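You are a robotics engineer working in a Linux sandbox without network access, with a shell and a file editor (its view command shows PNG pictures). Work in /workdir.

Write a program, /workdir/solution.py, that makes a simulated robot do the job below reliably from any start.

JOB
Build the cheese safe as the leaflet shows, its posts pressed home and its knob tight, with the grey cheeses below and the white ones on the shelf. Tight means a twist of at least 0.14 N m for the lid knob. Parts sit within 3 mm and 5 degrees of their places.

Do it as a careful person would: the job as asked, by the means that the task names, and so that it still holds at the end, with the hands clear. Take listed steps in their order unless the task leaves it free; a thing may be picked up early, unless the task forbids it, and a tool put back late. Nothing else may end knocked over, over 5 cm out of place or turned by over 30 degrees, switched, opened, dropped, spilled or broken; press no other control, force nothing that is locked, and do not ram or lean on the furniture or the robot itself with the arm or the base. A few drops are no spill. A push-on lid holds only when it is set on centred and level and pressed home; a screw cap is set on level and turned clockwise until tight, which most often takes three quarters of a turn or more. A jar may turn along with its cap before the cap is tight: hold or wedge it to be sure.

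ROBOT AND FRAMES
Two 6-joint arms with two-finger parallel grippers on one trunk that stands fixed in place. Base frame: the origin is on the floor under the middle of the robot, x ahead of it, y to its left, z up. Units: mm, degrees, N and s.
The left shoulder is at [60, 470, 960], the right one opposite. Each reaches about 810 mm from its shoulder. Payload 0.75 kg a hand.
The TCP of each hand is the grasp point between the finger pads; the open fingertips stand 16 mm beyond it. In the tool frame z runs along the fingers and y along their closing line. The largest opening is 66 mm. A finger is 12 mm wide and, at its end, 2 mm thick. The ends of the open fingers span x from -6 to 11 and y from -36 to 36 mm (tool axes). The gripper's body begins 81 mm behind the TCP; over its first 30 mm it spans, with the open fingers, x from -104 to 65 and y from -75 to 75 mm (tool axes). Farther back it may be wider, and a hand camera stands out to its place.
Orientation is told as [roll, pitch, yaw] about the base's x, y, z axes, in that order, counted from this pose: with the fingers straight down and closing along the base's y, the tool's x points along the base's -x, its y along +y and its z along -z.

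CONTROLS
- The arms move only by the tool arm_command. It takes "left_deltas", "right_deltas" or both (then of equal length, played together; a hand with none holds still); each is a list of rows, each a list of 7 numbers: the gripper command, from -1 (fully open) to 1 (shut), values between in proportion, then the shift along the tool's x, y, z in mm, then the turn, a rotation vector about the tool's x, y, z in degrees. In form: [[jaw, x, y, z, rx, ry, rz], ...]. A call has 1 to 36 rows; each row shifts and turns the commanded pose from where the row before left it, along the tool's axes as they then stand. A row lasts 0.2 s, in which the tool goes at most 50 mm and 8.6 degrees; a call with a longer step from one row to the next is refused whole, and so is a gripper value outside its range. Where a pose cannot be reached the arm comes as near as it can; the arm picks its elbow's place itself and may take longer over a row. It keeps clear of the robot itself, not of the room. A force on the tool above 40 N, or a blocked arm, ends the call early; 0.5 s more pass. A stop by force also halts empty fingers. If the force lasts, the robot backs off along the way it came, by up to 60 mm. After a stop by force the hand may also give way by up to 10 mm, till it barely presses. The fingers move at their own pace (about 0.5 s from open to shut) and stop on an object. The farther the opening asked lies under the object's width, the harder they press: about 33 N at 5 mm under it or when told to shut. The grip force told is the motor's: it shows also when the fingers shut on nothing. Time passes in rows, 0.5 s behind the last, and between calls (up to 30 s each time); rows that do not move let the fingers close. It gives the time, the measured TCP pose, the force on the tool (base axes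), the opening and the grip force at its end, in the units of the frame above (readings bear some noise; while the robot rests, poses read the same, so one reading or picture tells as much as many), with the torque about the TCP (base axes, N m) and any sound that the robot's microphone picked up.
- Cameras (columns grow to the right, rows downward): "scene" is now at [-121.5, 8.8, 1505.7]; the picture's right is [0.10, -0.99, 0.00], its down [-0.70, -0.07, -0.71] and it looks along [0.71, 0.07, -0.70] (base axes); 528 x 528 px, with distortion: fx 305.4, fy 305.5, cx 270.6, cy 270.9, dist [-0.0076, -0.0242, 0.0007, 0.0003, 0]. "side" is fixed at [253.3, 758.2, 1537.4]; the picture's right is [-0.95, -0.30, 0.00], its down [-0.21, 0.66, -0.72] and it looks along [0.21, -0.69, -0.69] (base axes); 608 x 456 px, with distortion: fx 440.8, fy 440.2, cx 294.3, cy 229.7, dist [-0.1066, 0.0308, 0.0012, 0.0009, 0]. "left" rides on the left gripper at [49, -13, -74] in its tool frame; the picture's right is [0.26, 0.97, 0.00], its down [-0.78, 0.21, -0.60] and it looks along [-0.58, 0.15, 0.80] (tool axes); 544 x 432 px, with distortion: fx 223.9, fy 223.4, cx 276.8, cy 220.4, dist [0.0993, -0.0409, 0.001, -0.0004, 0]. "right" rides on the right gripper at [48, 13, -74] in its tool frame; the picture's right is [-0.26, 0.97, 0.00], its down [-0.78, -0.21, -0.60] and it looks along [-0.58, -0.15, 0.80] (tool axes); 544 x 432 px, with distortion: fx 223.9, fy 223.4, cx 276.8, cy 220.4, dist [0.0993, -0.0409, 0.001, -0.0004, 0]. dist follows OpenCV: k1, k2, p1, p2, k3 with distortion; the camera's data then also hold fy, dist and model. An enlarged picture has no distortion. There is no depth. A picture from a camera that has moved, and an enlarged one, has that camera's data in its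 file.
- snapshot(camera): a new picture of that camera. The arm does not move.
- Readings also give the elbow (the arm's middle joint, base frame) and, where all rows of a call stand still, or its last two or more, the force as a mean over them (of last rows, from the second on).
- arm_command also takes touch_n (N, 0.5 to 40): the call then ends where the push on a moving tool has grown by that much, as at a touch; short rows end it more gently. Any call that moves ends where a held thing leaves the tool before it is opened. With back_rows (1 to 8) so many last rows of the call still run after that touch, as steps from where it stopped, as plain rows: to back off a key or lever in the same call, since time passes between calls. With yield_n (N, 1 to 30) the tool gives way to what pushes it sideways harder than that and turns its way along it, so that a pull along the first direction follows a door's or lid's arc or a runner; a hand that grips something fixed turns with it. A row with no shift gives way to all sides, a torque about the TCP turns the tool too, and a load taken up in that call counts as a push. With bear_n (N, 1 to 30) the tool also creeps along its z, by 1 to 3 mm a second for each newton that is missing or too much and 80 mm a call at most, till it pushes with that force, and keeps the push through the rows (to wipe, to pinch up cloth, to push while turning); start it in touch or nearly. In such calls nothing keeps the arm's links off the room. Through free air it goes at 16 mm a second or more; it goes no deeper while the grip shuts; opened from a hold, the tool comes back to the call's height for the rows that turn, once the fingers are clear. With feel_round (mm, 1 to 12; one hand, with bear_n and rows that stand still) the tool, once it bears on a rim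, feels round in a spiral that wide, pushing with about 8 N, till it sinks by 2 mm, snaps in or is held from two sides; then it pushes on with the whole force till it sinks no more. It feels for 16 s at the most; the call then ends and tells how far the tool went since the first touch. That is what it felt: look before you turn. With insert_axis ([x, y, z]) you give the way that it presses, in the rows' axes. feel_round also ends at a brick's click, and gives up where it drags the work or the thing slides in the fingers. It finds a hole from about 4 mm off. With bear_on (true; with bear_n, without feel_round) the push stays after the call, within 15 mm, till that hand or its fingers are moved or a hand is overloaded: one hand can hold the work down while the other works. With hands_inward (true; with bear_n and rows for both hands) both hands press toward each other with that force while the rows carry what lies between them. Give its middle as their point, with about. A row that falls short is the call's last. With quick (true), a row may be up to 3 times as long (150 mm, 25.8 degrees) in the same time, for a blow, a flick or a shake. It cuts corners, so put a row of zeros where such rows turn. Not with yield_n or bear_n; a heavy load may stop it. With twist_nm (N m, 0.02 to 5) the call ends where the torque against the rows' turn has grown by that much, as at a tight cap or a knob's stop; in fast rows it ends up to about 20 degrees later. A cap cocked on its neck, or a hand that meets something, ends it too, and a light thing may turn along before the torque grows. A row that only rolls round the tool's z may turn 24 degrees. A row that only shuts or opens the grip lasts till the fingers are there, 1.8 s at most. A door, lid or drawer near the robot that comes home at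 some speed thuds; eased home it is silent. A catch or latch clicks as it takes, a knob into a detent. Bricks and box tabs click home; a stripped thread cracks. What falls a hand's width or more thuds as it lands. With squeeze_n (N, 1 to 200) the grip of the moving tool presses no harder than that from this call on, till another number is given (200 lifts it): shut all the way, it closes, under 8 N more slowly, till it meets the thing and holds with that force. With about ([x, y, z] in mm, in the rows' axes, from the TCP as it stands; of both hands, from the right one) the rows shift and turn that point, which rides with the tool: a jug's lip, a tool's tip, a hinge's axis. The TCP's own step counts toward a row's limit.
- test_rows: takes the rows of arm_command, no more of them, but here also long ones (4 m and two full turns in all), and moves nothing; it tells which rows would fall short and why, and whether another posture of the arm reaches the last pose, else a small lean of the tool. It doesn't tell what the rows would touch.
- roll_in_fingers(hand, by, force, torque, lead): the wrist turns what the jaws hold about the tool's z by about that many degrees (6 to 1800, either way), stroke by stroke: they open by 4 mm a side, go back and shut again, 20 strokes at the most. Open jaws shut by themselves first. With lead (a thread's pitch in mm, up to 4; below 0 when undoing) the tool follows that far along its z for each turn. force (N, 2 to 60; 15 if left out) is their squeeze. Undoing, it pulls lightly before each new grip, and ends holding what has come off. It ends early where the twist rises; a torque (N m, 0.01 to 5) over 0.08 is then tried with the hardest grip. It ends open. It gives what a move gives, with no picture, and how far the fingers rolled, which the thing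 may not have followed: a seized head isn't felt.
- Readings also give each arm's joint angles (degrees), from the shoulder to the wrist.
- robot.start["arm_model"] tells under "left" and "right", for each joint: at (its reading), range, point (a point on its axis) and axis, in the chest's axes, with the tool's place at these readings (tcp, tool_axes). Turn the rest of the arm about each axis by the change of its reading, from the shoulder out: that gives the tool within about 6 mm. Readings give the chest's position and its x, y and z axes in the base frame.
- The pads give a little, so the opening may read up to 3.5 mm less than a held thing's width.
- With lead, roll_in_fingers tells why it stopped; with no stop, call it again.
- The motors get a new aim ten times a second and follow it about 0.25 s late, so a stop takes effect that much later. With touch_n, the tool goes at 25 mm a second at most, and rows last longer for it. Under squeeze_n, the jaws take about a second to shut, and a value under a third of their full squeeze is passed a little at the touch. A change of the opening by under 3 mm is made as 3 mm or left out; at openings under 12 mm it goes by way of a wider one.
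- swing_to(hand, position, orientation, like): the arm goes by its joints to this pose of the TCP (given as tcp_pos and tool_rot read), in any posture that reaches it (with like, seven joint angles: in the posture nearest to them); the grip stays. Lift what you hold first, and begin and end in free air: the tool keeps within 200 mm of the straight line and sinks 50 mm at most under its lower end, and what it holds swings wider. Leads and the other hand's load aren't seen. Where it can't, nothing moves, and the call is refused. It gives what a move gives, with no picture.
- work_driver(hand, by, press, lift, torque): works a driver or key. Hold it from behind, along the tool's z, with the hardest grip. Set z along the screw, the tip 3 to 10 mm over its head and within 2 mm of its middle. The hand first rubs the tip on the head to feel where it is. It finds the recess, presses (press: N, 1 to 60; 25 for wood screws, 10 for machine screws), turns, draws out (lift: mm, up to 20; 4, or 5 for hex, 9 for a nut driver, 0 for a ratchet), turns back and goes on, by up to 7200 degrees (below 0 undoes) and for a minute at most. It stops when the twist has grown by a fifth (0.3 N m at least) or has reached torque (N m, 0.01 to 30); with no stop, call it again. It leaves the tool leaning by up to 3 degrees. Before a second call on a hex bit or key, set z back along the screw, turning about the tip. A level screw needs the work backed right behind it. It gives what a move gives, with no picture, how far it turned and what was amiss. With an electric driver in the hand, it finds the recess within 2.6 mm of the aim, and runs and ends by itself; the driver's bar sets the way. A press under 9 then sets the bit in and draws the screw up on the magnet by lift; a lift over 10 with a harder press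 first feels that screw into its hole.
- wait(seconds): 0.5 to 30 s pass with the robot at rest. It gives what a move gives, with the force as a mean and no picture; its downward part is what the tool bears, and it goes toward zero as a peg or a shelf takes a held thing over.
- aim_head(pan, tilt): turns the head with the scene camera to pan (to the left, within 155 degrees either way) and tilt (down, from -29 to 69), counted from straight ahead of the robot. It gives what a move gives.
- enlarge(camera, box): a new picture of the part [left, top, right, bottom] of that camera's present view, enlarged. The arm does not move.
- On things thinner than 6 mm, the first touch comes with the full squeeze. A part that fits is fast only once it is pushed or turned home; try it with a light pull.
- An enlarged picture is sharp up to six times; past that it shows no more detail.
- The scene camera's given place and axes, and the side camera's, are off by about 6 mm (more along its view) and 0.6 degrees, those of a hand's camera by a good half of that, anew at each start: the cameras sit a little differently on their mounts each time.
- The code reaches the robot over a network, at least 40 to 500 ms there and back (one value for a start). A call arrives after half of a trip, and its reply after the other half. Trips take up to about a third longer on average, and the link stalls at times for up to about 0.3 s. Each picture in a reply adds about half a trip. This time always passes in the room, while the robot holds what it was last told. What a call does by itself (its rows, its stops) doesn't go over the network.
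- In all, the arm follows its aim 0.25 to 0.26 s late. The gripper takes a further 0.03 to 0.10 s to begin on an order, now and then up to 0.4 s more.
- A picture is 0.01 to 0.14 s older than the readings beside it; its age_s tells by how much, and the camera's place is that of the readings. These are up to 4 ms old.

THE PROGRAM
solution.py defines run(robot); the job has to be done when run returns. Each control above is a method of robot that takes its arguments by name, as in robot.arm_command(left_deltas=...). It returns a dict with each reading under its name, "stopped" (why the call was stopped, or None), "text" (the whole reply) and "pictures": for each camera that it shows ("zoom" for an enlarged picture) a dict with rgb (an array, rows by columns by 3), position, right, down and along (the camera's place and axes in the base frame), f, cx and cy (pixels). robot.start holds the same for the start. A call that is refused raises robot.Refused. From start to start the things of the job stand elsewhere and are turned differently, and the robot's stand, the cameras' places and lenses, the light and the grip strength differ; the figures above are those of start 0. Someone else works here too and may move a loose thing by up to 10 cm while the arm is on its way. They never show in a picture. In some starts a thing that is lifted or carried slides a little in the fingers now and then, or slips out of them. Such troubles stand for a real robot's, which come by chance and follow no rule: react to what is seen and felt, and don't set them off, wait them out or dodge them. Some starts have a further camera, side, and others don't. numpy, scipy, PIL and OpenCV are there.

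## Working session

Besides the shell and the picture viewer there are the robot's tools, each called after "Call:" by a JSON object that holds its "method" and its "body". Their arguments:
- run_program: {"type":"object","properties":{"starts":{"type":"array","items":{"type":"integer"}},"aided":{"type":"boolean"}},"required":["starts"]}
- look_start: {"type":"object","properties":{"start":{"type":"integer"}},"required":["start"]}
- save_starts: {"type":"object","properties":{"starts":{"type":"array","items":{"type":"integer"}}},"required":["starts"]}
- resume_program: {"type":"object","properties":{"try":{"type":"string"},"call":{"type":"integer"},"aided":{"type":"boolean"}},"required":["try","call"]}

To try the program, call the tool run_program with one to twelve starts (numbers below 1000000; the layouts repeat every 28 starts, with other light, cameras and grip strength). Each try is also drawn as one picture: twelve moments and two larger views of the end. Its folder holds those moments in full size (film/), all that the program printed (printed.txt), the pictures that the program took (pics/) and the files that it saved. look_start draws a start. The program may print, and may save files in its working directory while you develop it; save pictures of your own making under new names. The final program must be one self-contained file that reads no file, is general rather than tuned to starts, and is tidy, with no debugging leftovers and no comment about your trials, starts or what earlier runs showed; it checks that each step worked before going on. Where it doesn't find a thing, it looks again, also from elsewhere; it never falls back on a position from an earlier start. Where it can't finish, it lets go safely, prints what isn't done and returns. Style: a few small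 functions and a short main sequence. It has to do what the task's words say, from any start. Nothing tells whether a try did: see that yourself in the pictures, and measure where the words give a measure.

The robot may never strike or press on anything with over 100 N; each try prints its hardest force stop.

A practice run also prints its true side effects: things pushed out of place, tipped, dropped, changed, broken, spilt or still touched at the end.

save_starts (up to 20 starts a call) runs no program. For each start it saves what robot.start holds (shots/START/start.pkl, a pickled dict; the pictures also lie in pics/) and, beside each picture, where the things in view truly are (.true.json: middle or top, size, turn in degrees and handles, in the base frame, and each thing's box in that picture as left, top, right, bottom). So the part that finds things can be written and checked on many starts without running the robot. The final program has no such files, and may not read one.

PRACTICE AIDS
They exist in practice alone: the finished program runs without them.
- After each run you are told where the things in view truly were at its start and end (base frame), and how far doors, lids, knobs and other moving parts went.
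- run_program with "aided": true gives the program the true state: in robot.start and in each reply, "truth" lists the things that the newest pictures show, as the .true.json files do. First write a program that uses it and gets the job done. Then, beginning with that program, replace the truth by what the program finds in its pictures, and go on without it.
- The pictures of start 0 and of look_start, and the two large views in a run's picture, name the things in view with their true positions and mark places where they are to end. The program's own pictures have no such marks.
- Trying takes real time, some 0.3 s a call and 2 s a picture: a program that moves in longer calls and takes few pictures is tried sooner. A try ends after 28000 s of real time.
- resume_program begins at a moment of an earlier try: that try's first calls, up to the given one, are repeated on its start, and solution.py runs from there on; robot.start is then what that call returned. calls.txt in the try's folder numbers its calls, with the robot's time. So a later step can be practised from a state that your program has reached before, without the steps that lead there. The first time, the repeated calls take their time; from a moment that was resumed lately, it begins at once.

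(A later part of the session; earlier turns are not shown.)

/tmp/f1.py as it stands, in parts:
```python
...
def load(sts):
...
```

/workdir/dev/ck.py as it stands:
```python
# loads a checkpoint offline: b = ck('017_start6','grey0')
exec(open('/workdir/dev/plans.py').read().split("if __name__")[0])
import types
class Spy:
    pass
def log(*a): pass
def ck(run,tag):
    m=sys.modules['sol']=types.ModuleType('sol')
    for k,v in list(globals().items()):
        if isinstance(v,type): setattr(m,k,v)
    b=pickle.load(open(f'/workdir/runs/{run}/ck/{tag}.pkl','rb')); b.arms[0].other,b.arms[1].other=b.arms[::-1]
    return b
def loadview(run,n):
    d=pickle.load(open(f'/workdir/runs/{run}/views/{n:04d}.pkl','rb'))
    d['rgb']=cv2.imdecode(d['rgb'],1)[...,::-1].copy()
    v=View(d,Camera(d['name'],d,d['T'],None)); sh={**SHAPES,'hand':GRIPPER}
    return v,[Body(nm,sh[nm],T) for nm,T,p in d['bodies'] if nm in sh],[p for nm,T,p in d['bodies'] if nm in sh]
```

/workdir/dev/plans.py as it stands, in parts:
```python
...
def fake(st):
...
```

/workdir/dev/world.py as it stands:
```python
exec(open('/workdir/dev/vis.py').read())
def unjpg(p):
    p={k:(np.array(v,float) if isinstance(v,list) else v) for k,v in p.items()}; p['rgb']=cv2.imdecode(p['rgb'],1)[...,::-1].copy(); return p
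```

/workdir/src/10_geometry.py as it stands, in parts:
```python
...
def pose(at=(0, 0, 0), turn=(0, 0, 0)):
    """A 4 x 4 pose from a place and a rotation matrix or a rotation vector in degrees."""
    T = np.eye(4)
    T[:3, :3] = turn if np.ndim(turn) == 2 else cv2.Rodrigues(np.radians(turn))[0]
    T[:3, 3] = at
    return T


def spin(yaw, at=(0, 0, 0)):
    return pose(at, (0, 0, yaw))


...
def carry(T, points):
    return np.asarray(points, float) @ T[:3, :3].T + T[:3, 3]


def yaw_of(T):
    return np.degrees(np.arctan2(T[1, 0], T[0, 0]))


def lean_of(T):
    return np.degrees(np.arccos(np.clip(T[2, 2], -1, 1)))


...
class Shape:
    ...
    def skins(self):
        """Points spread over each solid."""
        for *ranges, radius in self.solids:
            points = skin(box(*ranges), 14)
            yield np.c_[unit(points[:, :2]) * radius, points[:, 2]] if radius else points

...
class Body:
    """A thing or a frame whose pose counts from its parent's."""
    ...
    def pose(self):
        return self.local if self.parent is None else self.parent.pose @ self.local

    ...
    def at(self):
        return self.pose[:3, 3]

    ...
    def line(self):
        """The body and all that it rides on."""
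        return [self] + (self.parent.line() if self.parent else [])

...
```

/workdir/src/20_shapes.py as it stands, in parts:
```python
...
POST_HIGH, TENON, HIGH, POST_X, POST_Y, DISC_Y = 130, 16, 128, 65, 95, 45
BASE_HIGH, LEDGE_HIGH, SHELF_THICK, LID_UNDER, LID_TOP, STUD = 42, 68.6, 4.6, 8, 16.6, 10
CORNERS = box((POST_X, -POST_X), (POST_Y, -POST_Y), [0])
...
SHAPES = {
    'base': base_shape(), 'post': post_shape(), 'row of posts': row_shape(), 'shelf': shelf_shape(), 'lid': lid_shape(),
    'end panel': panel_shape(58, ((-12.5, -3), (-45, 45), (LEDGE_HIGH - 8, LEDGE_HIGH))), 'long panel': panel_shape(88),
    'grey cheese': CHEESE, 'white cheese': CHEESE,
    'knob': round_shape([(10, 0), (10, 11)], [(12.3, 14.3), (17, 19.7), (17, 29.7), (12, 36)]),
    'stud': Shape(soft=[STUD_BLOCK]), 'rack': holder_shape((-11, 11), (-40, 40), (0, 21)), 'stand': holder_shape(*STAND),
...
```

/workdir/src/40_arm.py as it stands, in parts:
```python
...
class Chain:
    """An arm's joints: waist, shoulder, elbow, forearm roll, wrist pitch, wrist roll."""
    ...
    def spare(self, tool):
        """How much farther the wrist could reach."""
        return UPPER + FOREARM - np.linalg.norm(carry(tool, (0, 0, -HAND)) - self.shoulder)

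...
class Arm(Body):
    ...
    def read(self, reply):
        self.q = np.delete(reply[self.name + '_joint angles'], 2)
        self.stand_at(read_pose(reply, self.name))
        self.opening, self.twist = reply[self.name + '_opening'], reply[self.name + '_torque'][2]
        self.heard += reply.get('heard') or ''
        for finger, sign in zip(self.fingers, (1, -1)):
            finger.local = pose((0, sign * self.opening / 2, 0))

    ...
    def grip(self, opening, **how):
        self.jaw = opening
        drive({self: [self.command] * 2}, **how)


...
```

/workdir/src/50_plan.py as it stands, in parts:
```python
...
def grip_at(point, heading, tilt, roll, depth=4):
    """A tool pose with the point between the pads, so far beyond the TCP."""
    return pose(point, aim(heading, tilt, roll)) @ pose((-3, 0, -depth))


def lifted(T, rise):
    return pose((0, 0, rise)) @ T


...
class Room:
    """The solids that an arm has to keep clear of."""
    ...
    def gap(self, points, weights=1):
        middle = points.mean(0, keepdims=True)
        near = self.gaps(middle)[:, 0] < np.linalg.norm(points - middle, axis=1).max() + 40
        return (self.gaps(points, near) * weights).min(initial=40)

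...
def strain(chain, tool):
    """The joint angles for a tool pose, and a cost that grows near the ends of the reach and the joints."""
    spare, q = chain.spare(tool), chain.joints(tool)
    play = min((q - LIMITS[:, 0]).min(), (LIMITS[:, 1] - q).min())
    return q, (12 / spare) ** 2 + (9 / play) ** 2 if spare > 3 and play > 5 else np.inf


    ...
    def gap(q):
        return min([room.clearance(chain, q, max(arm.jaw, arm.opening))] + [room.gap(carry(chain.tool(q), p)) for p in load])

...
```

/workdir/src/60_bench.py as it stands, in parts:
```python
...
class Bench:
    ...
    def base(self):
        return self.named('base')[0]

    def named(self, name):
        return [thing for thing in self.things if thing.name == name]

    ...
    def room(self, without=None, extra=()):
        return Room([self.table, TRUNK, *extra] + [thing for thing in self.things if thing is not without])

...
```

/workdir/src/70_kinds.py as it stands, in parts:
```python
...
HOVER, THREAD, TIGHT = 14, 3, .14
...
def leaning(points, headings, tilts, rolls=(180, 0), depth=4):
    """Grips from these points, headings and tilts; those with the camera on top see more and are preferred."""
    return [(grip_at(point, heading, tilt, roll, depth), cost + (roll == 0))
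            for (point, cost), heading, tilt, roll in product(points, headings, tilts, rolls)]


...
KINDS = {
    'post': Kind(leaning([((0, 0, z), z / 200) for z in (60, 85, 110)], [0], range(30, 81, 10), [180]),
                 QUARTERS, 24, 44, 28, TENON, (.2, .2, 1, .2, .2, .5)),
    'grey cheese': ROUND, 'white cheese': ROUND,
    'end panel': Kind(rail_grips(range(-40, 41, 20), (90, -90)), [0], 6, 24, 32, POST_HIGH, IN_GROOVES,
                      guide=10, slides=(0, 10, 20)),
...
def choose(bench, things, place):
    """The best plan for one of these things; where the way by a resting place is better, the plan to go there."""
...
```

```bash
cd /workdir; cat dev/plans.py | head -50; cat > /tmp/k.py <<'E'
exec(open('/workdir/dev/ck.py').read())
ch=[Chain((60,470,960)),Chain((60,-470,960))]
def best(chain,place,ys=(0,)):
    out=(np.inf,)
    for y,t,turn,roll in product(ys,range(30,81,10),(0,180),(0,180)):
        g=place@spin(turn)@grip_at((0,y,119),90,t,roll,7)
        c=max(strain(chain,g)[1],strain(chain,lifted(g,144))[1])
        out=min(out,(c,t,round(chain.spare(lifted(g,144)))))
    return out
for y0 in (-70,-20,30,80,130):
    res=[]
    for a,th in product(range(-60,61,15),range(-24,25,4)):
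        B=spin(th,(560-43*np.cos(np.radians(a)),y0+43*np.sin(np.radians(a)),826))
        for s in (1,-1):
            l,r=best(ch[0],B@pose((65*s,0,0))),best(ch[1],B@pose((-65*s,0,0)))
            res.append((l[0]+r[0],a,th,s,l,r))
    res.sort()
    print('y0',y0)
    for lim in (0,8,12,16,24):
        for s in (1,-1):
            r=[x for x in res if abs(x[2])<=lim and x[3]==s][0]
            if r[0]<99: print('  lim',lim,'%.2f'%r[0],r[1:4],r[4][1:],r[5][1:])
E
python3 /tmp/k.py
```

```text
exec(open('/workdir/dev/world.py').read())
exec(open('/workdir/dev/debug.py').read().split('class Spy')[0])
_d=open('/workdir/dev/debug.py').read(); exec(_d[_d.index('def true_pose'):_d.index('def report')])
def truths(st):
    th=[]
    for cam in ('scene','side','left','right'):
        try:
            for t in json.load(open(f'/workdir/shots/{st}/pics/000_{cam}.true.json'))['things']:
                if all(t['centre']!=u['centre'] for u in th): th.append(t)
        except FileNotFoundError: pass
    return th
class FakeRobot:
    def __init__(s,st): s.start=pickle.load(open(f'/workdir/shots/{st}/start.pkl','rb'))
def fake(st):
    bench=Bench(FakeRobot(st)); bench.table.local=pose((0,0,784))
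    for t in truths(st):
        n,T=true_pose(t)
        if n:
            if 'cheese' in n: T[2,3]=784
            b=bench.add(n,pose((0,0,-784))@T,bench.table)
            if 'panel' in n: bench.add('rack',spin(0,(*b.at[:2],0)),bench.table)
    bench.add('stand',spin(0,(*np.mean([p.at[:2] for p in bench.named('post')],0),0)),bench.table)
    for a in bench.arms: a.stand_at(a.chain.tool(PARK))
    return bench
def tell(p,t):
    if not hasattr(p,'arm'): return print('  ',p.thing.name,'NONE','%.1fs'%t)
    T,U=p.thing.pose@p.pick,lifted(p.place.pose@p.grip,p.slide)
    print('  ',p.thing.name,p.arm.name[0],'cost %.1f'%p.cost,'grip',p.grip[:3,3].round(),'tilt %.0f'%(180-lean_of(T)),'roll',180*int(T[2,0]>0),'head',*['%.0f'%np.degrees(np.arctan2(X[1,2],X[0,2])) for X in (T,U)],'spare',*['%.0f'%p.arm.chain.spare(X) for X in (T,U,lifted(U,p.kind.rim+HOVER-p.slide))],'slide %.0f'%p.slide,'%.1fs'%t)
def study(st,posts=False,way=42):
    b=fake(st); base=b.base; print('start',st,'y0',base.at[1],len(b.things))
    def do(name,local,parent):
        t=time.time(); T=[x for x in b.named(name) if x.parent is b.table]; P=Body(name,SHAPES[name],local,parent); p=choose(b,T,P); tell(p,time.time()-t)
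        if not p.final: p.thing.local,p.thing.parent=p.place.local,p.place.parent; p=choose(b,[p.thing],P); print("      then",end=""); tell(p,0)
        p.thing.local,p.thing.parent=local,parent; return p.thing
    for c,p in zip(CORNERS,b.named('post')):
        if posts: do('post',pose(c),base)
        else: p.local,p.parent=pose(c),base
    base.local=pose((-way,0,0))@base.local
    for y in (-45,45): do('grey cheese',pose((0,y,0)),base)
    for s in (1,-1): do('end panel',spin(90*s,(0,95*s,0)),base)
    shelf=do('shelf',spin(90,(0,0,LEDGE_HIGH)),base)
    for y in (-45,45): do('white cheese',pose((y,0,SHELF_THICK)),shelf)
    for x in (65,-65): do('long panel',pose((x,0,0)),base)
    lid=do('lid',pose((0,0,POST_HIGH-LID_UNDER)),base)
    do('knob',pose((0,0,LID_TOP)),lid)
if __name__=='__main__':
    for st in sys.argv[1:]: study(int(st))
y0 -70
  lim 0 0.52 (0, 0, -1) (70, 48) (80, 25)
  lim 8 0.38 (0, -8, -1) (80, 45) (70, 38)
  lim 12 1.48 (30, 12, 1) (80, 11) (60, 61)
  lim 12 0.37 (15, -12, -1) (80, 41) (70, 46)
  lim 16 0.50 (30, 16, 1) (80, 24) (70, 64)
  lim 16 0.37 (15, -12, -1) (80, 41) (70, 46)
  lim 24 0.35 (15, 24, 1) (80, 42) (70, 47)
  lim 24 0.37 (15, -12, -1) (80, 41) (70, 46)
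y0 -20
  lim 0 1.82 (-30, 0, -1) (70, 58) (80, 10)
  lim 8 0.56 (30, 8, 1) (80, 22) (70, 62)
  lim 8 0.38 (-15, -8, -1) (70, 50) (80, 36)
  lim 12 0.39 (15, 12, 1) (80, 32) (70, 61)
  lim 12 0.33 (0, -12, -1) (70, 48) (80, 46)
  lim 16 0.33 (15, 16, 1) (80, 45) (70, 50)
  lim 16 0.31 (0, -16, -1) (70, 40) (70, 44)
  lim 24 0.31 (0, 20, 1) (80, 53) (70, 47)
  lim 24 0.31 (0, -16, -1) (70, 40) (70, 44)
y0 30
  lim 0 1.10 (15, 0, 1) (80, 14) (70, 61)
  lim 8 0.37 (15, 8, 1) (80, 40) (70, 48)
  lim 8 0.76 (-30, -8, -1) (70, 67) (80, 17)
  lim 12 0.33 (0, 12, 1) (80, 50) (70, 45)
  lim 12 0.42 (-30, -12, -1) (70, 57) (80, 28)
  lim 16 0.33 (-15, 16, 1) (70, 43) (70, 39)
  lim 16 0.35 (-15, -16, -1) (70, 54) (80, 40)
  lim 24 0.33 (-15, 16, 1) (70, 43) (70, 39)
  lim 24 0.32 (0, -20, -1) (70, 49) (80, 48)
y0 80
  lim 0 0.49 (0, 0, 1) (80, 27) (70, 42)
  lim 8 0.39 (0, 8, 1) (70, 42) (80, 39)
  lim 12 0.39 (0, 8, 1) (70, 42) (80, 39)
  lim 12 4.40 (-30, -12, -1) (60, 65) (80, 6)
  lim 16 0.39 (0, 8, 1) (70, 42) (80, 39)
  lim 16 0.69 (-30, -16, -1) (70, 67) (80, 19)
  lim 24 0.39 (0, 8, 1) (70, 42) (80, 39)
  lim 24 0.37 (-15, -24, -1) (70, 51) (80, 36)
y0 130
  lim 0 0.55 (-15, 0, 1) (80, 37) (80, 30)
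  lim 8 0.55 (-30, 4, 1) (80, 44) (80, 26)
  lim 12 0.55 (-30, 4, 1) (80, 44) (80, 26)
  lim 16 0.55 (-30, 4, 1) (80, 44) (80, 26)
  lim 24 0.55 (-30, 4, 1) (80, 44) (80, 26)
  lim 24 1.32 (-45, -24, -1) (70, 53) (80, 12)
```

```bash
cd /workdir; sed -i 's/range(30,81,10)/range(30,61,10)/' /tmp/k.py; python3 /tmp/k.py; python3 dev/lp.py 024 long | cut -c1-60
```

```text
y0 -70
  lim 8 1.37 (15, -8, -1) (60, 19) (60, 14)
  lim 12 1.37 (15, -8, -1) (60, 19) (60, 14)
  lim 16 1.37 (15, -8, -1) (60, 19) (60, 14)
  lim 24 6.37 (30, 24, 1) (60, 5) (60, 29)
  lim 24 1.37 (15, -8, -1) (60, 19) (60, 14)
y0 -20
  lim 8 11.46 (-30, -8, -1) (60, 25) (60, 4)
  lim 12 1.07 (-15, -12, -1) (60, 26) (60, 15)
  lim 16 1.98 (30, 16, 1) (60, 10) (60, 28)
  lim 16 0.72 (0, -16, -1) (60, 23) (60, 23)
  lim 24 0.73 (0, 24, 1) (60, 24) (60, 21)
  lim 24 0.72 (0, -16, -1) (60, 23) (60, 23)
y0 30
  lim 8 3.14 (30, 8, 1) (60, 8) (60, 20)
  lim 12 0.94 (15, 12, 1) (60, 19) (60, 20)
  lim 16 0.79 (-15, 16, 1) (60, 21) (60, 23)
  lim 16 6.56 (-30, -16, -1) (60, 33) (60, 5)
  lim 24 0.79 (-15, 16, 1) (60, 21) (60, 23)
  lim 24 0.79 (0, -24, -1) (60, 26) (60, 19)
y0 80
  lim 8 1.57 (-15, 8, 1) (60, 18) (60, 13)
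  lim 12 1.57 (-15, 8, 1) (60, 18) (60, 13)
  lim 16 1.57 (-15, 8, 1) (60, 18) (60, 13)
  lim 24 1.57 (-15, 8, 1) (60, 18) (60, 13)
y0 130
57 758 l g58 t60 r180 h-78 s20: !ot where it was 
57 779 l g55 t60 r0 h-78 s20: !ot where it was 
57 796 l g33 t60 r180 h-82 s20: z-4/op5.9 [0.70 6.8] [0.76 9
57 868 r g-58 t60 r180 h78 s20: !ot where it was 
57 892 r g-83 t60 r180 h81 s30: z0/op7.5 [0.37 3.0] [0.93 10
57 951 r g-83 t70 r180 h87 s30: z-0/op5.3 [0.93 0.2] PUT N(1
59 805 l g83 t70 r180 h-82 s30: z-4/op6.1 [0.90 6.8] PUT N(1
59 880 r g-58 t60 r180 h82 s20: z-12/op6.1 z7/op5.4 [0.92 3.
61 771 r g-82 t80 r180 h81 s30: z-3/op6.1 [0.96 7.7] PUT N(1
61 848 l g7 t50 r180 h-79 s0: !ot where it was 
61 869 l g8 t60 r180 h-82 s10: z-13/op7.4 z-10/op7.0 z18/op5
62 859 r g-83 t70 r180 h82 s30: z-5/op5.7 [0.98 3.1] PUT N(-
62 940 l g58 t60 r180 h-82 s20: z-2/op5.3 [0.94 1.5] PUT N(1
66 707 l g83 t70 r180 h-79 s30: z-5/op7.2 [0.93 10.6] PUT N(
66 783 r g-7 t50 r180 h82 s0: z-3/op5.4 [0.95 0.4] PUT N(0.8
74 815 l g8 t60 r180 h-81 s10: z5/op4.9 [0.92 1.4] PUT N(-1.
74 908 r g-83 t70 r180 h79 s30: z-15/op7.2 z-12/op7.2 z-2/op
75 896 l g58 t60 r180 h-78 s20: !ot where it was 
75 916 l g33 t60 r180 h-81 s20: z-9/op6.2 z5/op5.3 [0.92 2.8
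75 980 r g-58 t60 r180 h78 s20: !ot where it was 
75 1002 r g-83 t70 r180 h82 s30: z-30/op6.6 z15/op5.5 [0.94 
76 674 l g83 t70 r180 h-82 s30: z-2/op6.0 [0.92 5.0] PUT N(1
76 733 r g-7 t50 r180 h82 s0: z-0/op5.5 [0.96 0.7] PUT N(0.1
78 908 r g-58 t70 r180 h82 s30: z2/op5.6 [0.95 0.1] PUT N(-1
82 739 l g83 t70 r180 h-82 s30: z2/op5.3 [0.94 5.6] PUT N(1.
```

```bash
cd /workdir; cat > dev/bp.py <<'E'
# costs of all parts for a base pose: python3 dev/bp.py layout a,th ...
exec(open('/workdir/dev/ck.py').read())
k=KINDS['long panel']; k.grips=sorted(leaning([((0, y, HIGH - 9), (y / 25)**2) for y in range(-60,61,15)], [90], range(20, 81, 10), depth=7),key=lambda g:g[1])
def study(st,a,th,r=43,only=None):
    b=fake(st); base=b.base; out=[]
    def do(name,local,parent):
        T=[x for x in b.named(name) if x.parent is b.table]; P=Body(name,SHAPES[name],local,parent)
        if only and name not in only: T[0].local,T[0].parent=local,parent; return T[0]
        try:
            p=choose(b,T,P); s='%s%s%.1f'%(p.arm.name[0],'g%.0ft%.0fs%.0f/'%(p.grip[1,3],180-lean_of(p.grip),p.slide) if 'panel' in name else '',p.cost)
            if not p.final: p.thing.local,p.thing.parent=p.place.local,p.place.parent; p=choose(b,[p.thing],P); s+='>%s%.1f'%(p.arm.name[0],p.cost)
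            th=p.thing
        except Trouble: s='NONE'; th=T[0]
        out.append(name[0]+':'+s); th.local,th.parent=local,parent; return th
    for c,p in zip(CORNERS,b.named('post')): p.local,p.parent=pose(c),base
    base.local=pose((-r*np.cos(np.radians(a)),r*np.sin(np.radians(a)),0))@base.local@spin(th)
    for y in (-45,45): do('grey cheese',pose((0,y,0)),base)
    for s in (1,-1): do('end panel',spin(90*s,(0,95*s,0)),base)
    shelf=do('shelf',spin(90,(0,0,LEDGE_HIGH)),base)
    for y in (-45,45): do('white cheese',pose((y,0,SHELF_THICK)),shelf)
    for x in (65,-65): do('long panel',pose((x,0,0)),base)
    lid=do('lid',pose((0,0,POST_HIGH-LID_UNDER)),base)
    do('knob',pose((0,0,LID_TOP)),lid)
    print(st,(a,th,r),' '.join(out),flush=True)
if __name__=='__main__':
    for c in sys.argv[2:]: study(int(sys.argv[1]),*map(int,c.split(',')))
E
(python3 dev/bp.py 2 0,0,0 0,0 15,12 0,16 0,-24; python3 dev/bp.py 6 0,0,0 0,0 0,-16 0,24 ) > /tmp/a.txt & (python3 dev/bp.py 0 0,0,0 0,0 -15,8 ; python3 dev/bp.py 1 0,0,0 0,0 -30,4 -45,8; python3 dev/bp.py 22 0,0 15,-8) > /tmp/b.txt; wait; cat /tmp/a.txt /tmp/b.txt
```

```text
2 (0, 0, 0) g:l3.6 g:NONE e:lg7t40s0/1.9 e:rg-7t50s10/3.6 s:l1.3 w:l2.7 w:l1.1>r23.2 l:NONE l:rg-8t60s10/9.2 l:r4.0 k:r2.2
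2 (0, 0, 43) g:l2.1 g:l5.2 e:lg6t30s0/1.6 e:rg-7t40s0/2.5 s:l1.1 w:l2.2 w:l7.1 l:lg53t70s30/13.7 l:rg-8t60s10/8.8 l:r2.9 k:r1.2
2 (15, 12, 43) g:l1.6 g:l4.7 e:lg6t30s0/1.6 e:rg-7t40s0/3.0 s:l1.1 w:l2.2 w:l3.8 l:lg8t60s10/8.3 l:rg-8t60s10/9.2 l:r3.2 k:r1.4
2 (0, 16, 43) g:l1.7 g:l5.1 e:lg7t40s0/1.8 e:rg-7t40s0/2.3 s:l1.2 w:l2.2 w:l3.6 l:lg8t60s10/8.1 l:rg-8t60s10/9.2 l:r3.1 k:r1.2
2 (0, -24, 43) g:l2.7 g:l4.7 e:lg7t40s0/2.3 e:rg-8t60s20/6.1 s:l1.1 w:l2.7 w:l1.1>r11.2 l:rg-8t60s10/9.3 l:lg7t50s0/7.8 l:r2.9 k:r1.2
6 (0, 0, 0) g:l5.6 g:l1.3>r4.6 e:lg7t50s10/3.3 e:rg-7t40s0/2.0 s:l3.0 w:l6.4 w:l1.1>r8.6 l:NONE l:rg-7t50s0/7.1 l:r2.9 k:r1.2
6 (0, 0, 43) g:l3.7 g:l1.3>r2.3 e:lg7t40s0/2.1 e:rg-7t40s0/1.7 s:l1.6 w:l2.6 w:l1.2>r3.0 l:rg-53t70s30/14.4 l:lg8t60s10/8.7 l:r2.7 k:r1.0
6 (0, -16, 43) g:l4.2 g:l1.3>r1.9 e:lg7t40s0/2.1 e:rg-7t40s0/1.8 s:l1.3 w:l3.0 w:l1.1>r3.0 l:rg-8t60s10/8.3 l:lg8t60s10/8.9 l:r2.7 k:r1.0
6 (0, 24, 43) g:l2.4 g:l1.5>r2.9 e:lg8t60s20/5.2 e:rg-7t40s0/2.2 s:l2.1 w:l2.3 w:l7.8 l:lg8t60s10/9.0 l:rg-8t60s10/8.3 l:r2.8 k:r1.0
0 (0, 0, 0) g:l2.6 g:l1.5>l4.7 e:lg6t30s0/1.6 e:rg-28t60s20/6.0 s:l1.1 w:l2.3 w:l7.9 l:lg67t80s30/29.3 l:rg-53t60s20/12.2 l:r4.1>l2.5 k:r4.1
0 (0, 0, 43) g:l1.5 g:l5.0 e:lg6t30s0/1.4 e:rg-47t50s20/5.0 s:l1.0 w:l2.1 w:l3.1 l:lg23t70s30/11.9 l:rg-38t60s20/10.8 l:r4.2 k:r2.4
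0 (-15, 8, 43) g:l1.5 g:l7.3 e:lg6t30s0/1.4 e:rg-7t50s10/3.6 s:l1.0 w:l2.1 w:l3.0 l:lg8t60s10/9.1 l:rg-38t60s20/10.9 l:r4.0 k:r2.2
1 (0, 0, 0) g:l1.6 g:l4.2 e:lg6t30s0/1.4 e:rg-46t80s20/24.1 s:l1.0 w:l2.2 w:l3.6 l:lg36t80s30/27.1 l:rg-68t70s30/16.3 l:r12.3>l2.5 k:r1.1>l0.9
1 (0, 0, 43) g:l1.3 g:l1.8 e:lg6t30s0/1.4 e:rg-46t70s20/7.1 s:l1.0 w:l1.8 w:l1.9 l:lg8t60s10/10.2 l:rg-53t60s20/13.6 l:r4.2>l2.2 k:r7.8
1 (-30, 4, 43) g:l1.4 g:l4.0 e:lg6t30s0/1.3 e:rg-28t60s20/5.9 s:l1.0 w:l2.0 w:l2.9 l:lg8t60s10/10.1 l:rg-53t60s20/13.6 l:r9.0 k:r4.0
1 (-45, 8, 43) g:l1.4 g:l4.3 e:lg6t30s0/1.3 e:rg-47t50s20/5.5 s:l1.0 w:l2.1 w:l2.9 l:lg8t60s10/9.8 l:rg-53t70s30/14.5 l:r7.4 k:r3.9
22 (0, 0, 43) g:r5.9 g:l1.4>r1.6 e:lg7t50s10/4.4 e:rg-6t30s0/1.4 s:l3.5 w:l1.3>r3.2 w:l1.2>r2.7 l:rg-23t70s30/11.9 l:lg23t60s20/10.3 l:r2.4 k:r1.0
22 (15, -8, 43) g:l5.2 g:l1.4>r1.6 e:lg7t50s10/3.3 e:rg-6t30s0/1.4 s:l3.0 w:l1.2>r3.2 w:l1.2>r2.7 l:rg-8t60s10/9.1 l:lg23t60s20/10.4 l:r2.4 k:r1.0
```

```bash
cd /workdir; grep -n "STEP 5" -A 45 runs/024_start61/log.txt | cut -c1-210 | sed 's/  */ /g'; python3 - <<'E'
import json
t=json.load(open('/workdir/shots/2/pics/000_scene.true.json'))
for x in t['things']: print({k:v for k,v in x.items() if k!='box'})
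E
```

```text
454: 307 517.2 STEP 5 drawing the base near
455- 307 517.2 > grasp
456- 308 520.3 sync l told jump [-0.02 0.37 0.31 -0.01 0.08 -0.08]
457- 311 538.6 move l 46 at [445.8 117.6 875.3] err [-1.07 -0.08 0.07] [-0.04 0.38 0.29] F [1.5 0.2 0.8] op 43.9 
458- 312 538.6 fit ['l221'] base:140/0.96 lid:9/1.00 shelf:13/0.77 post:95/0.95 post:58/0.84 post:140/0.98 post:11/0.82 long :25/0.80 long :24/0.67 end p:101/0.83 end p:24/0.54 white:47/1.00 grey :15/1.00 | 
459- 313 541.0 move l 3 at [467.8 117.2 864. ] err [-0.78 -0.41 1.32] [-0.41 0.21 0.21] F [-0.7 1.9 0.2] op 43.9 
460- 314 541.0 fit ['l221'] base:139/0.92 post:78/0.95 post:32/0.78 post:165/0.98 post:11/1.00 long :20/0.90 long :14/0.79 end p:110/0.87 end p:13/0.54 white:37/1.00 grey :12/1.00 | | chi 1
461- 315 543.0 move l 3 at [490. 117.1 850.5] err [-0.32 -0.27 0.27] [0.24 0.15 0.17] F [-1.7 2. 0.7] op 43.9 
462- 316 543.0 fit ['l221'] base:127/0.94 post:50/0.90 post:4/0.75 post:181/0.97 post:11/0.91 long :19/0.74 long :5/0.60 end p:103/0.83 white:30/1.00 | | chi 1
463- 317 545.6 > grasp
464- 318 546.5 sync r told jump [0. 0. 0. 0. 0. 0.]
465- 319 547.7 move r 2 at [446.1 -71.9 876.6] err [0.89 0.1 1.02] [-0.38 -0.33 0.1 ] F [-1.4 -1.9 -0.7] op 43.9 
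466- 320 547.7 fit ['r221'] base:136/0.92 lid:40/0.97 post:12/1.00 post:162/0.98 post:30/0.93 post:118/0.99 long :25/0.96 long :19/0.74 end p:34/0.82 end p:125/0.82 knob:17/0.65 | | chi 2
467- 321 549.8 move r 2 at [468. -74.3 862.3] err [ 1.09 -2.06 -0.78] [-0.07 0.04 -0.09] F [-0.6 -3.3 1. ] op 43.9 
468- 322 549.8 fit ['r221'] base:128/0.95 lid:35/1.00 post:26/1.00 post:215/0.94 post:14/0.93 post:92/0.99 long :16/0.81 long :13/0.92 end p:19/0.84 end p:127/0.83 | | chi 1
469- 323 551.7 move r 2 at [488.9 -74.2 850.7] err [ 0.3 -1.65 -0.01] [ 0.22 0.13 -0.32] F [-2.1 -1.3 1.4] op 43.9 
470- 324 552.8 move r 1 at [489.2 -72.4 851. ] err [0.6 0.17 0.29] [ 0.03 -0.04 0.12] F [-1.4 -2.4 1.8] op 43.9 
471- 325 552.8 fit ['r221'] base:132/0.94 lid:34/0.91 post:26/1.00 post:220/0.91 post:10/1.00 post:72/1.00 long :12/0.75 long :22/0.86 end p:10/1.00 end p:123/0.80 | | chi 1
472- 328 557.3 fit ['s1372'] base:128/0.96 post:108/0.82 post:110/0.86 post:112/0.93 post:114/0.92 | base(0.8,0.2) | chi 0
473- 331 562.5 move l 5 at [400.4 114. 878. ] err [-1.07 0.42 1.25] [-0.06 -0.05 0.39] F [ 0.7 -1.9 -1.8] op 43.9 {'free': False}
474- 332 562.5 fit ['l221'] base:133/0.98 lid:11/0.91 shelf:50/0.96 post:105/0.91 post:25/0.52 post:133/0.99 long :9/0.67 long :5/0.40 end p:50/0.74 end p:32/0.66 white:40/1.00 grey :17/1.00 grey :31/0.87 | 
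475- 333 565.0 move r 5 at [401.5 -66.8 879.1] err [0.41 1.76 1.93] [ 0.3 -0.11 0.02] F [ 0.7 2.2 -1.3] op 43.7 {'free': False}
476- 334 565.0 fit ['r221'] base:135/0.96 lid:47/0.96 post:10/0.80 post:149/0.98 post:77/0.99 post:128/0.98 long :13/0.54 end p:63/0.81 end p:54/0.69 white:8/1.00 grey :11/0.45 knob:15/0.60 | hand(0.7,0.1) |
477- 334 565.0 STATE offs [-0.16 0. -0.15 3.02 -1.86 1.74] [-0.09 -0.01 0.36 -1.94 1.57 -1.24] cam [ 0.89 0.03 -4. -0.26 -0.17 0.2 ] [ 2.23 -0.25 -9.21 -0.05 0.27 -0.06] eye [-8. -4.87 -0.45 -0.
478- 334 565.0 CHECKPOINT 5 call 334
479- 334 565.0 STEP 6 grey cheese
480- 334 565.0 > choose
481- 334 565.0 PLAN grey cheese left final cost 2.2 grip [-3.99 -1.45 19.07] tilt 44 roll 180 head 20 -90 spare 272 29 slide 0
482- 335 567.9 sync r told jump [-1.02 -1.73 -1.14 -0.13 -0.1 -0.08]
483- 337 580.6 move r 53 at [ 410.2 -688.8 1135.4] err [-0.43 0.35 0.25] [-0.16 0.21 0.1 ] F [-0.2 -0.6 -2. ] op 43.7 
484- 337 580.6 > grasp
485- 338 581.4 sync l told jump [ 0.04 0.1 -0.14 -0. -0. 0. ]
486- 339 583.9 move l 8 at [408.4 271.9 872.1] err [ 0.07 -0.1 -0.39] [-0.27 -0.05 0.02] F [ 1.2 -1.6 -1.4] op 63.9 
487- 340 583.9 fit ['l221'] base:43/0.93 shelf:220/0.86 post:24/0.92 post:7/1.00 end p:111/0.77 white:39/1.00 grey :36/1.00 white:45/0.31 grey :24/0.92 | hand(0.9,0.2) | chi 2
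488- 340 583.9 fit ['l221'] base:43/0.93 shelf:220/0.88 post:24/0.96 end p:114/0.78 white:39/1.00 grey :36/1.00 grey :24/0.92 | hand(0.9,0.2) | chi 1
489- 341 586.2 move l 3 at [414.9 274.3 837.8] err [-0.04 -0.1 0.01] [-0.05 0.1 -0.04] F [-0.7 1. 0.6] op 63.9 
490- 342 586.2 fit ['l221'] base:29/0.97 shelf:220/0.88 end p:36/0.47 white:50/1.00 grey :49/0.98 white:58/0.33 grey :36/0.89 | white(0.0,0.3) grey (0.0,0.4) white(0.2,0.4) | chi 2
491- 342 586.2 fit ['l221'] base:29/0.97 shelf:220/0.87 end p:36/0.47 white:49/1.00 grey :49/1.00 grey :36/0.86 | | chi 1
492- 343 588.4 move l 3 at [421.9 276.3 802.4] err [ 0.41 -0.34 -0.61] [ 0.04 -0.18 0.05] F [-1. 2.3 1.3] op 63.9 
493- 344 588.4 fit ['l221'] shelf:220/0.95 end p:6/0.50 white:37/1.00 grey :66/0.94 white:45/0.51 grey :54/0.96 | white(0.3,0.5) | chi 4
494- 346 593.1 move l 4 at [422.2 277.2 841.9] err [-0.9 1.53 -0.72] [0.24 0.17 0.02] F [-0.1 -0.6 -1.7] op 47.5 {'push': (0, 0, 0), 'free': False}
495- 348 593.1 fit ['l221'] base:31/0.94 shelf:220/0.88 end p:53/0.68 white:45/1.00 white:56/0.29 grey :30/0.90 | white(0.0,0.7) | chi 1
496- 348 593.1 fit ['l221'] base:31/0.94 shelf:220/0.90 end p:56/0.68 white:45/1.00 grey :30/0.90 | | chi 1
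497- 348 593.1 fit ['s1763'] shelf:125/0.69 long :12/0.50 end p:104/0.90 white:43/1.00 grey :43/0.74 | | chi 4
498- 348 593.1 fit ['l221', 's1763'] grey :66/0.92 | grey (1.3,0.5) | chi 1
499- 348 593.1 > put_in
{'name': 'cheese safe base', 'centre': [560.0, 30.0, 805.0], 'size': [230.0, 170.0, 42.0], 'yaw': -90.0, 'tilt': 0, 'foot_top_z': [784.0, 826.0]}
{'name': 'end panel', 'centre': [596.0, 250.0, 848.0], 'size': [116.0, 15.0, 128.0], 'yaw': -90.0, 'tilt': 2, 'foot_top_z': [784.0, 912.0]}
{'name': 'long panel', 'centre': [665.0, 280.0, 848.0], 'size': [176.0, 6.0, 128.0], 'yaw': -90.0, 'tilt': 0, 'foot_top_z': [784.0, 912.0]}
{'name': 'end panel', 'centre': [596.0, -190.0, 848.0], 'size': [116.0, 15.0, 128.0], 'yaw': -90.0, 'tilt': 2, 'foot_top_z': [784.0, 912.0]}
{'name': 'long panel', 'centre': [665.0, -220.0, 848.0], 'size': [176.0, 6.0, 128.0], 'yaw': -90.0, 'tilt': 0, 'foot_top_z': [784.0, 912.0]}
{'name': 'slatted shelf', 'centre': [475.0, 395.0, 805.0], 'size': [181.0, 101.0, 42.0], 'yaw': 0.0, 'tilt': 0, 'foot_top_z': [784.0, 826.0]}
{'name': 'grey goat cheese', 'centre': [499.0, 204.0, 800.0], 'size': [49.0, 49.0, 32.0], 'yaw': -131.0, 'tilt': 0, 'foot_top_z': [784.0, 816.0]}
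{'name': 'grey goat cheese', 'centre': [422.0, 285.0, 800.0], 'size': [49.0, 49.0, 32.0], 'yaw': -90.0, 'tilt': 0, 'foot_top_z': [784.0, 816.0]}
{'name': 'white goat cheese', 'centre': [422.0, 200.0, 800.0], 'size': [49.0, 49.0, 32.0], 'yaw': -90.0, 'tilt': 0, 'foot_top_z': [784.0, 816.0]}
{'name': 'white goat cheese', 'centre': [510.0, 285.0, 800.0], 'size': [49.0, 49.0, 32.0], 'yaw': -90.0, 'tilt': 0, 'foot_top_z': [784.0, 816.0]}
{'name': 'cheese safe lid', 'centre': [468.0, -265.0, 797.0], 'size': [230.0, 170.0, 26.0], 'yaw': -90.0, 'tilt': 0, 'foot_top_z': [784.0, 810.0]}
{'name': 'corner post', 'centre': [405.0, 120.0, 857.0], 'size': [24.0, 24.0, 146.0], 'yaw': -180.0, 'tilt': 0, 'foot_top_z': [784.0, 930.0]}
{'name': 'corner post', 'centre': [405.0, 60.0, 857.0], 'size': [24.0, 24.0, 146.0], 'yaw': -180.0, 'tilt': 0, 'foot_top_z': [784.0, 930.0]}
{'name': 'corner post', 'centre': [405.0, 0.0, 857.0], 'size': [24.0, 24.0, 146.0], 'yaw': -180.0, 'tilt': 0, 'foot_top_z': [784.0, 930.0]}
{'name': 'corner post', 'centre': [405.0, -60.0, 857.0], 'size': [24.0, 24.0, 146.0], 'yaw': -180.0, 'tilt': 0, 'foot_top_z': [784.0, 930.0]}
{'name': 'lid knob', 'centre': [600.0, -395.0, 802.0], 'size': [34.0, 34.0, 36.0], 'yaw': 153.0, 'tilt': 0, 'foot_top_z': [784.0, 820.0]}
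```

```bash
cd /workdir; python3 - <<'E'
import pickle,cv2,numpy as np
ims=[]
for n in (332,334):
    d=pickle.load(open(f'/workdir/runs/024_start61/views/{n:04d}.pkl','rb'))
    ims.append(cv2.resize(cv2.imdecode(d['rgb'],1),None,fx=1.5,fy=1.5,interpolation=cv2.INTER_CUBIC))
cv2.imwrite('/tmp/m.png',np.hstack(ims))
E
ls runs/024_start61/film | head -20
```

```text
00_0s.png
01_82s.png
02_131s.png
03_223s.png
04_354s.png
05_543s.png
06_774s.png
07_1039s.png
08_1285s.png
09_1544s.png
10_1805s.png
11_2089s.png
```

View /tmp/m.png

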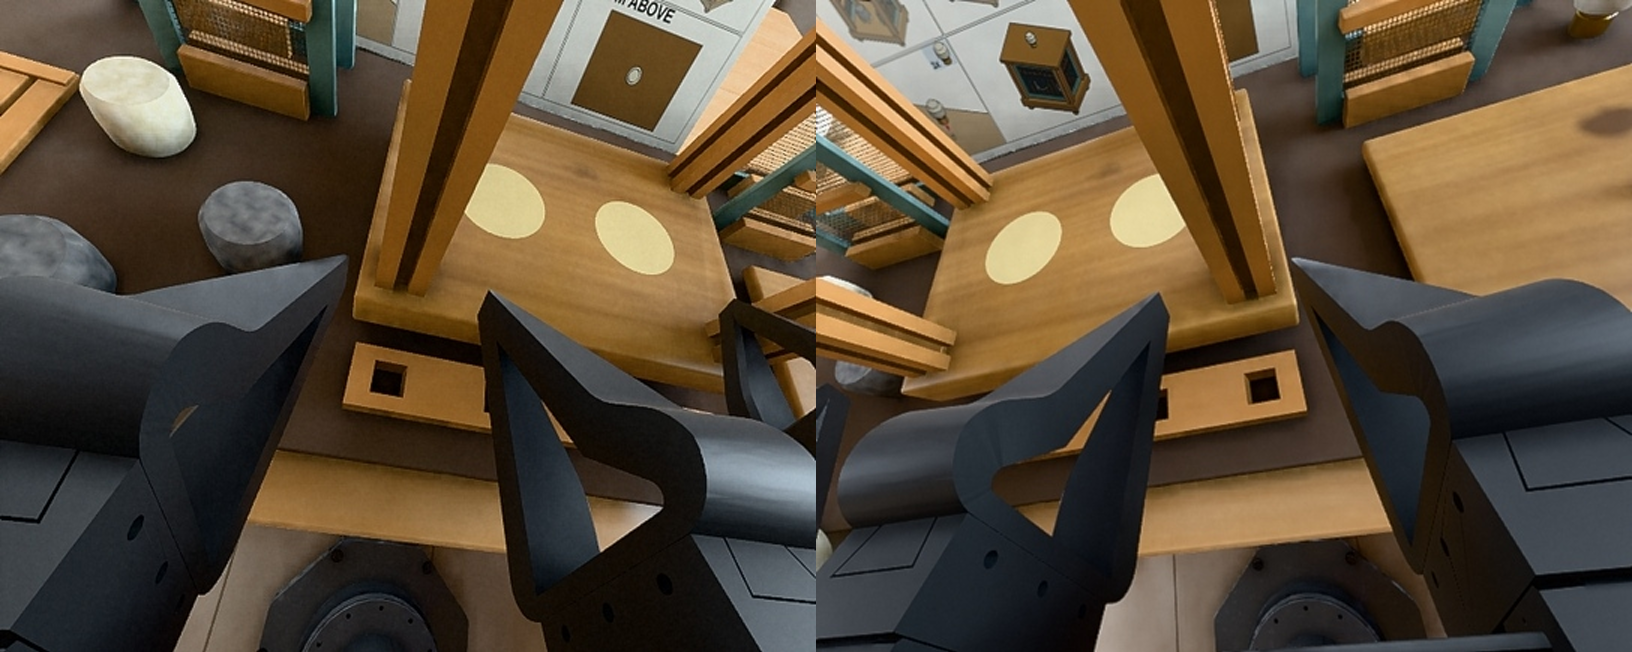

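```bash
cd /workdir; python3 - <<'E'
import pickle,cv2,numpy as np,glob
c=[]
for f in sorted(glob.glob('/workdir/runs/024_start61/views/*.pkl'))[::1]:
    d=pickle.load(open(f,'rb'))
    if d['name']=='scene': continue
    B=[T for n,T,p in d['bodies'] if n=='base'][0]
    e=np.linalg.inv(B)@d['T'][:,3]
    foot=np.array([[-65,95,-35,1],[-65,-95,-35,1]])
    for ft in foot:
        p=np.linalg.inv(d['T'])@B@ft
        if p[2]>20:
            u=d['f']*p[:2]/p[2]+[d['cx'],d['cy']]
            if (u>30).all() and u[0]<510 and u[1]<400:
                el=np.degrees(np.arctan2(e[2]-ft[2],np.linalg.norm(e[:2]-ft[:2])))
                c.append((round(el),f[-8:-4],round(d['f']/p[2],1),u.round()))
c.sort(key=lambda x:x[0]); print(c[:25])
E
```

```text
[(14, '0387', np.float64(1.0), array([ 49., 294.])), (18, '0383', np.float64(0.9), array([ 66., 278.])), (18, '0781', np.float64(0.5), array([163., 153.])), (20, '0779', np.float64(0.4), array([173., 162.])), (21, '0390', np.float64(0.9), array([ 76., 265.])), (21, '0785', np.float64(0.4), array([172., 164.])), (22, '0381', np.float64(0.9), array([ 79., 258.])), (23, '0777', np.float64(0.4), array([178., 168.])), (23, '0877', np.float64(0.6), array([444., 105.])), (24, '0872', np.float64(0.6), array([425.,  98.])), (24, '0874', np.float64(0.6), array([436., 104.])), (25, '0781', np.float64(0.6), array([141., 207.])), (25, '0860', np.float64(0.7), array([486.,  75.])), (26, '0857', np.float64(0.7), array([477.,  76.])), (27, '0779', np.float64(0.6), array([156., 215.])), (27, '0855', np.float64(0.6), array([466.,  73.])), (28, '0883', np.float64(0.5), array([422., 132.])), (29, '0785', np.float64(0.6), array([154., 219.])), (29, '1001', np.float64(0.9), array([ 32., 145.])), (31, '0777', np.float64(0.5), array([165., 221.])), (32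, '0741', np.float64(1.2), array([ 58., 142.])), (33, '0358', np.float64(1.3), array([196., 177.])), (33, '0365', np.float64(1.3), array([194., 172.])), (33, '0369', np.float64(1.3), array([192., 166.])), (33, '0374', np.float64(1.3), array([192., 168.]))]
```

```bash
cd /workdir; cat > /tmp/f.py <<'E'
import pickle,cv2,numpy as np
ims=[]
for n in (387,383,781,877):
    d=pickle.load(open(f'/workdir/runs/024_start61/views/{n:04d}.pkl','rb'))
    B=[T for nm,T,p in d['bodies'] if nm=='base'][0]
    s=6; im=cv2.resize(cv2.imdecode(d['rgb'],1),None,fx=s,fy=s,interpolation=cv2.INTER_CUBIC)
    def pr(P):
        p=(np.linalg.inv(d['T'])@B@np.c_[P,np.ones(len(P))].T).T
        return ((d['f']*p[:,:2]/p[:,2:3]+[d['cx'],d['cy']]+.5)*s).astype(int)
    a=np.linspace(0,6.28,30)
    best=None
    for x,y in ((-65,95),(-65,-95),(65,95),(65,-95)):
        for u in pr(np.c_[x+14*np.cos(a),y+14*np.sin(a),-42+0*a]): cv2.circle(im,tuple(u),2,(0,255,0),-1)
    c=pr(np.array([[-65,95,-30.]]))[0]
    c=np.clip(c,(250,220),(544*s-250,432*s-220)); ims.append(im[c[1]-220:c[1]+220,c[0]-250:c[0]+250])
cv2.imwrite('/tmp/m.png',(255*(np.vstack([np.hstack(ims[:2]),np.hstack(ims[2:])])/255)**.6).astype('uint8'))
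E
python3 /tmp/f.py
```

```text
(no output)
```

View /tmp/m.png

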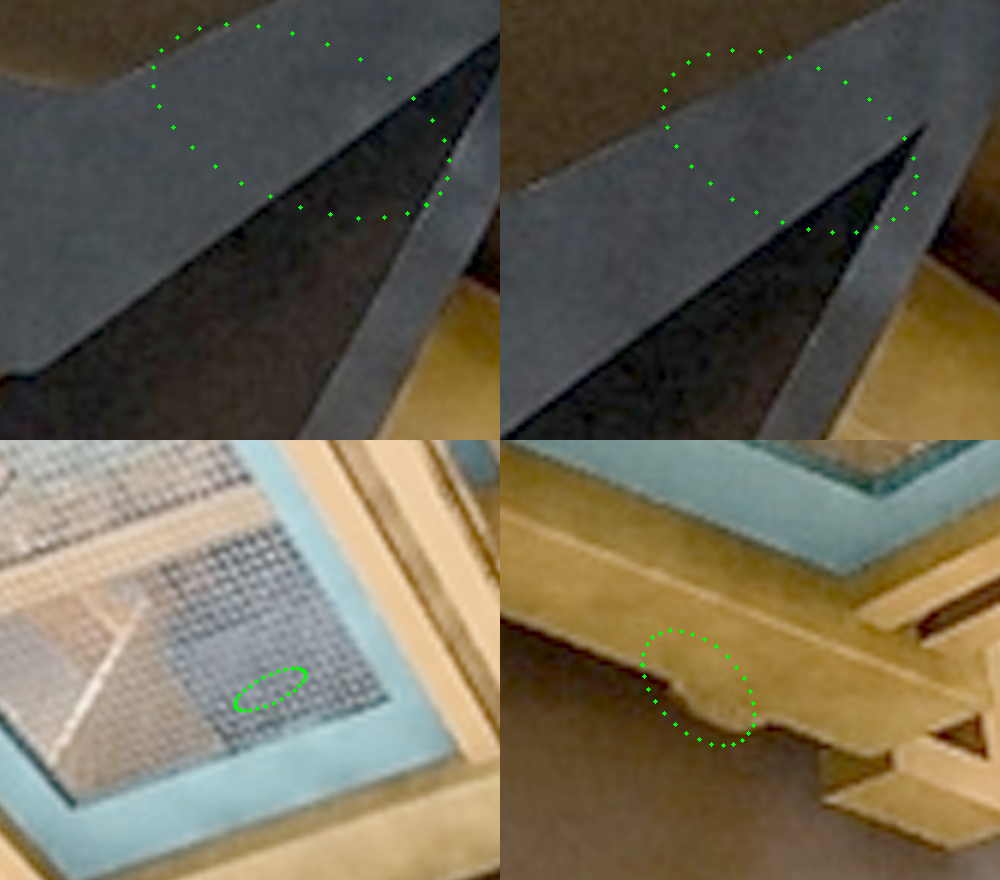

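```bash
cd /workdir; cat > /tmp/k.py <<'E'
exec(open('/workdir/dev/ck.py').read())
def handy(bench,R,T_MAX=16):
    base=bench.base
    stand=Room(bench.named('stand')); room=Room([t for t in bench.things if base not in t.line() and t.name!='stand'])
    sk=next(base.shape.skins())
    grips=[spin(turn)@grip_at((0,0,HIGH-9+POST_HIGH+HOVER),90,60,180,7) for turn in (180,0)]
    def spare(T): return max(min(a.chain.spare(T@pose((x*s,0,0))@g) for a,g,x in zip(bench.arms,grips,(65,-65))) for s in (1,-1))
    P=[pose((x,y,0))@base.pose@spin(t) for x,y,t in product(range(-72,1,3),range(-72,73,3),range(-T_MAX,T_MAX+1,2)) if np.hypot(x,y)<=R]
    P=[T for T in P if stand.gap(carry(T,CORNERS-(0,0,BASE_HIGH)))>17]
    for T in sorted(P,key=lambda T:-spare(T)):
        if room.gap(carry(T,sk))>15: return (T[:2,3]-base.at[:2]).round(),round(yaw_of(T)),round(spare(T))
for st in map(int,sys.argv[1:]):
    b=fake(st)
    for c,p in zip(CORNERS,b.named('post')): p.local,p.parent=pose(c),b.base
    print(st,b.base.at[1],[handy(b,R) for R in (46,58,72)],flush=True)
E
python3 /tmp/k.py 2 3 4 5 0 12 > /tmp/a.txt & python3 /tmp/k.py 14 1 18 19 6 16 22 > /tmp/b.txt; wait; cat /tmp/a.txt /tmp/b.txt | sed 's/array//g'
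```

```text
2 30.0 [(([-33.,  -9.]), 16, 15), (([-33.,  -9.]), 16, 15), (([-33.,  -9.]), 16, 15)]
3 30.0 [(([-33.,  -9.]), 16, 15), (([-33.,  -9.]), 16, 15), (([-45., -54.]), -16, 23)]
4 30.0 [(([-42.,   9.]), 8, 7), (([-42.,   9.]), 8, 7), (([-42.,   9.]), 8, 7)]
5 30.0 [(([-39.,  24.]), 10, 16), (([-39.,  24.]), 10, 16), (([-39.,  24.]), 10, 16)]
0 80.0 [(([-33.,   0.]), 6, 4), (([-33.,   0.]), 6, 4), (([-33.,   0.]), 6, 4)]
12 80.0 [(([-45.,  -6.]), 6, 16), (([-45.,  -6.]), 6, 16), (([-45.,  -6.]), 6, 16)]
14 80.0 [(([-45.,  -6.]), 6, 16), (([-45.,  -6.]), 6, 16), (([-45.,  -6.]), 6, 16)]
1 130.0 [(([-42., -18.]), -2, 1), (([-54., -21.]), -2, 11), (([-54., -30.]), 0, 14)]
18 130.0 [(([-42., -18.]), -2, 1), (([-54., -21.]), -2, 11), (([-54., -30.]), 0, 14)]
19 130.0 [(([-42., -18.]), -2, 1), (([-54., -21.]), -2, 11), (([-54., -21.]), -2, 11)]
6 -20.0 [(([-36., -24.]), -12, 15), (([-42., -33.]), -10, 18), (([-57., -42.]), -8, 28)]
16 -20.0 [(([-33.,   0.]), -16, 14), (([-33.,   0.]), -16, 14), (([-33.,   0.]), -16, 14)]
22 -70.0 [(([-45.,  -3.]), -6, 16), (([-54., -21.]), -2, 18), (([-54., -21.]), -2, 18)]
```

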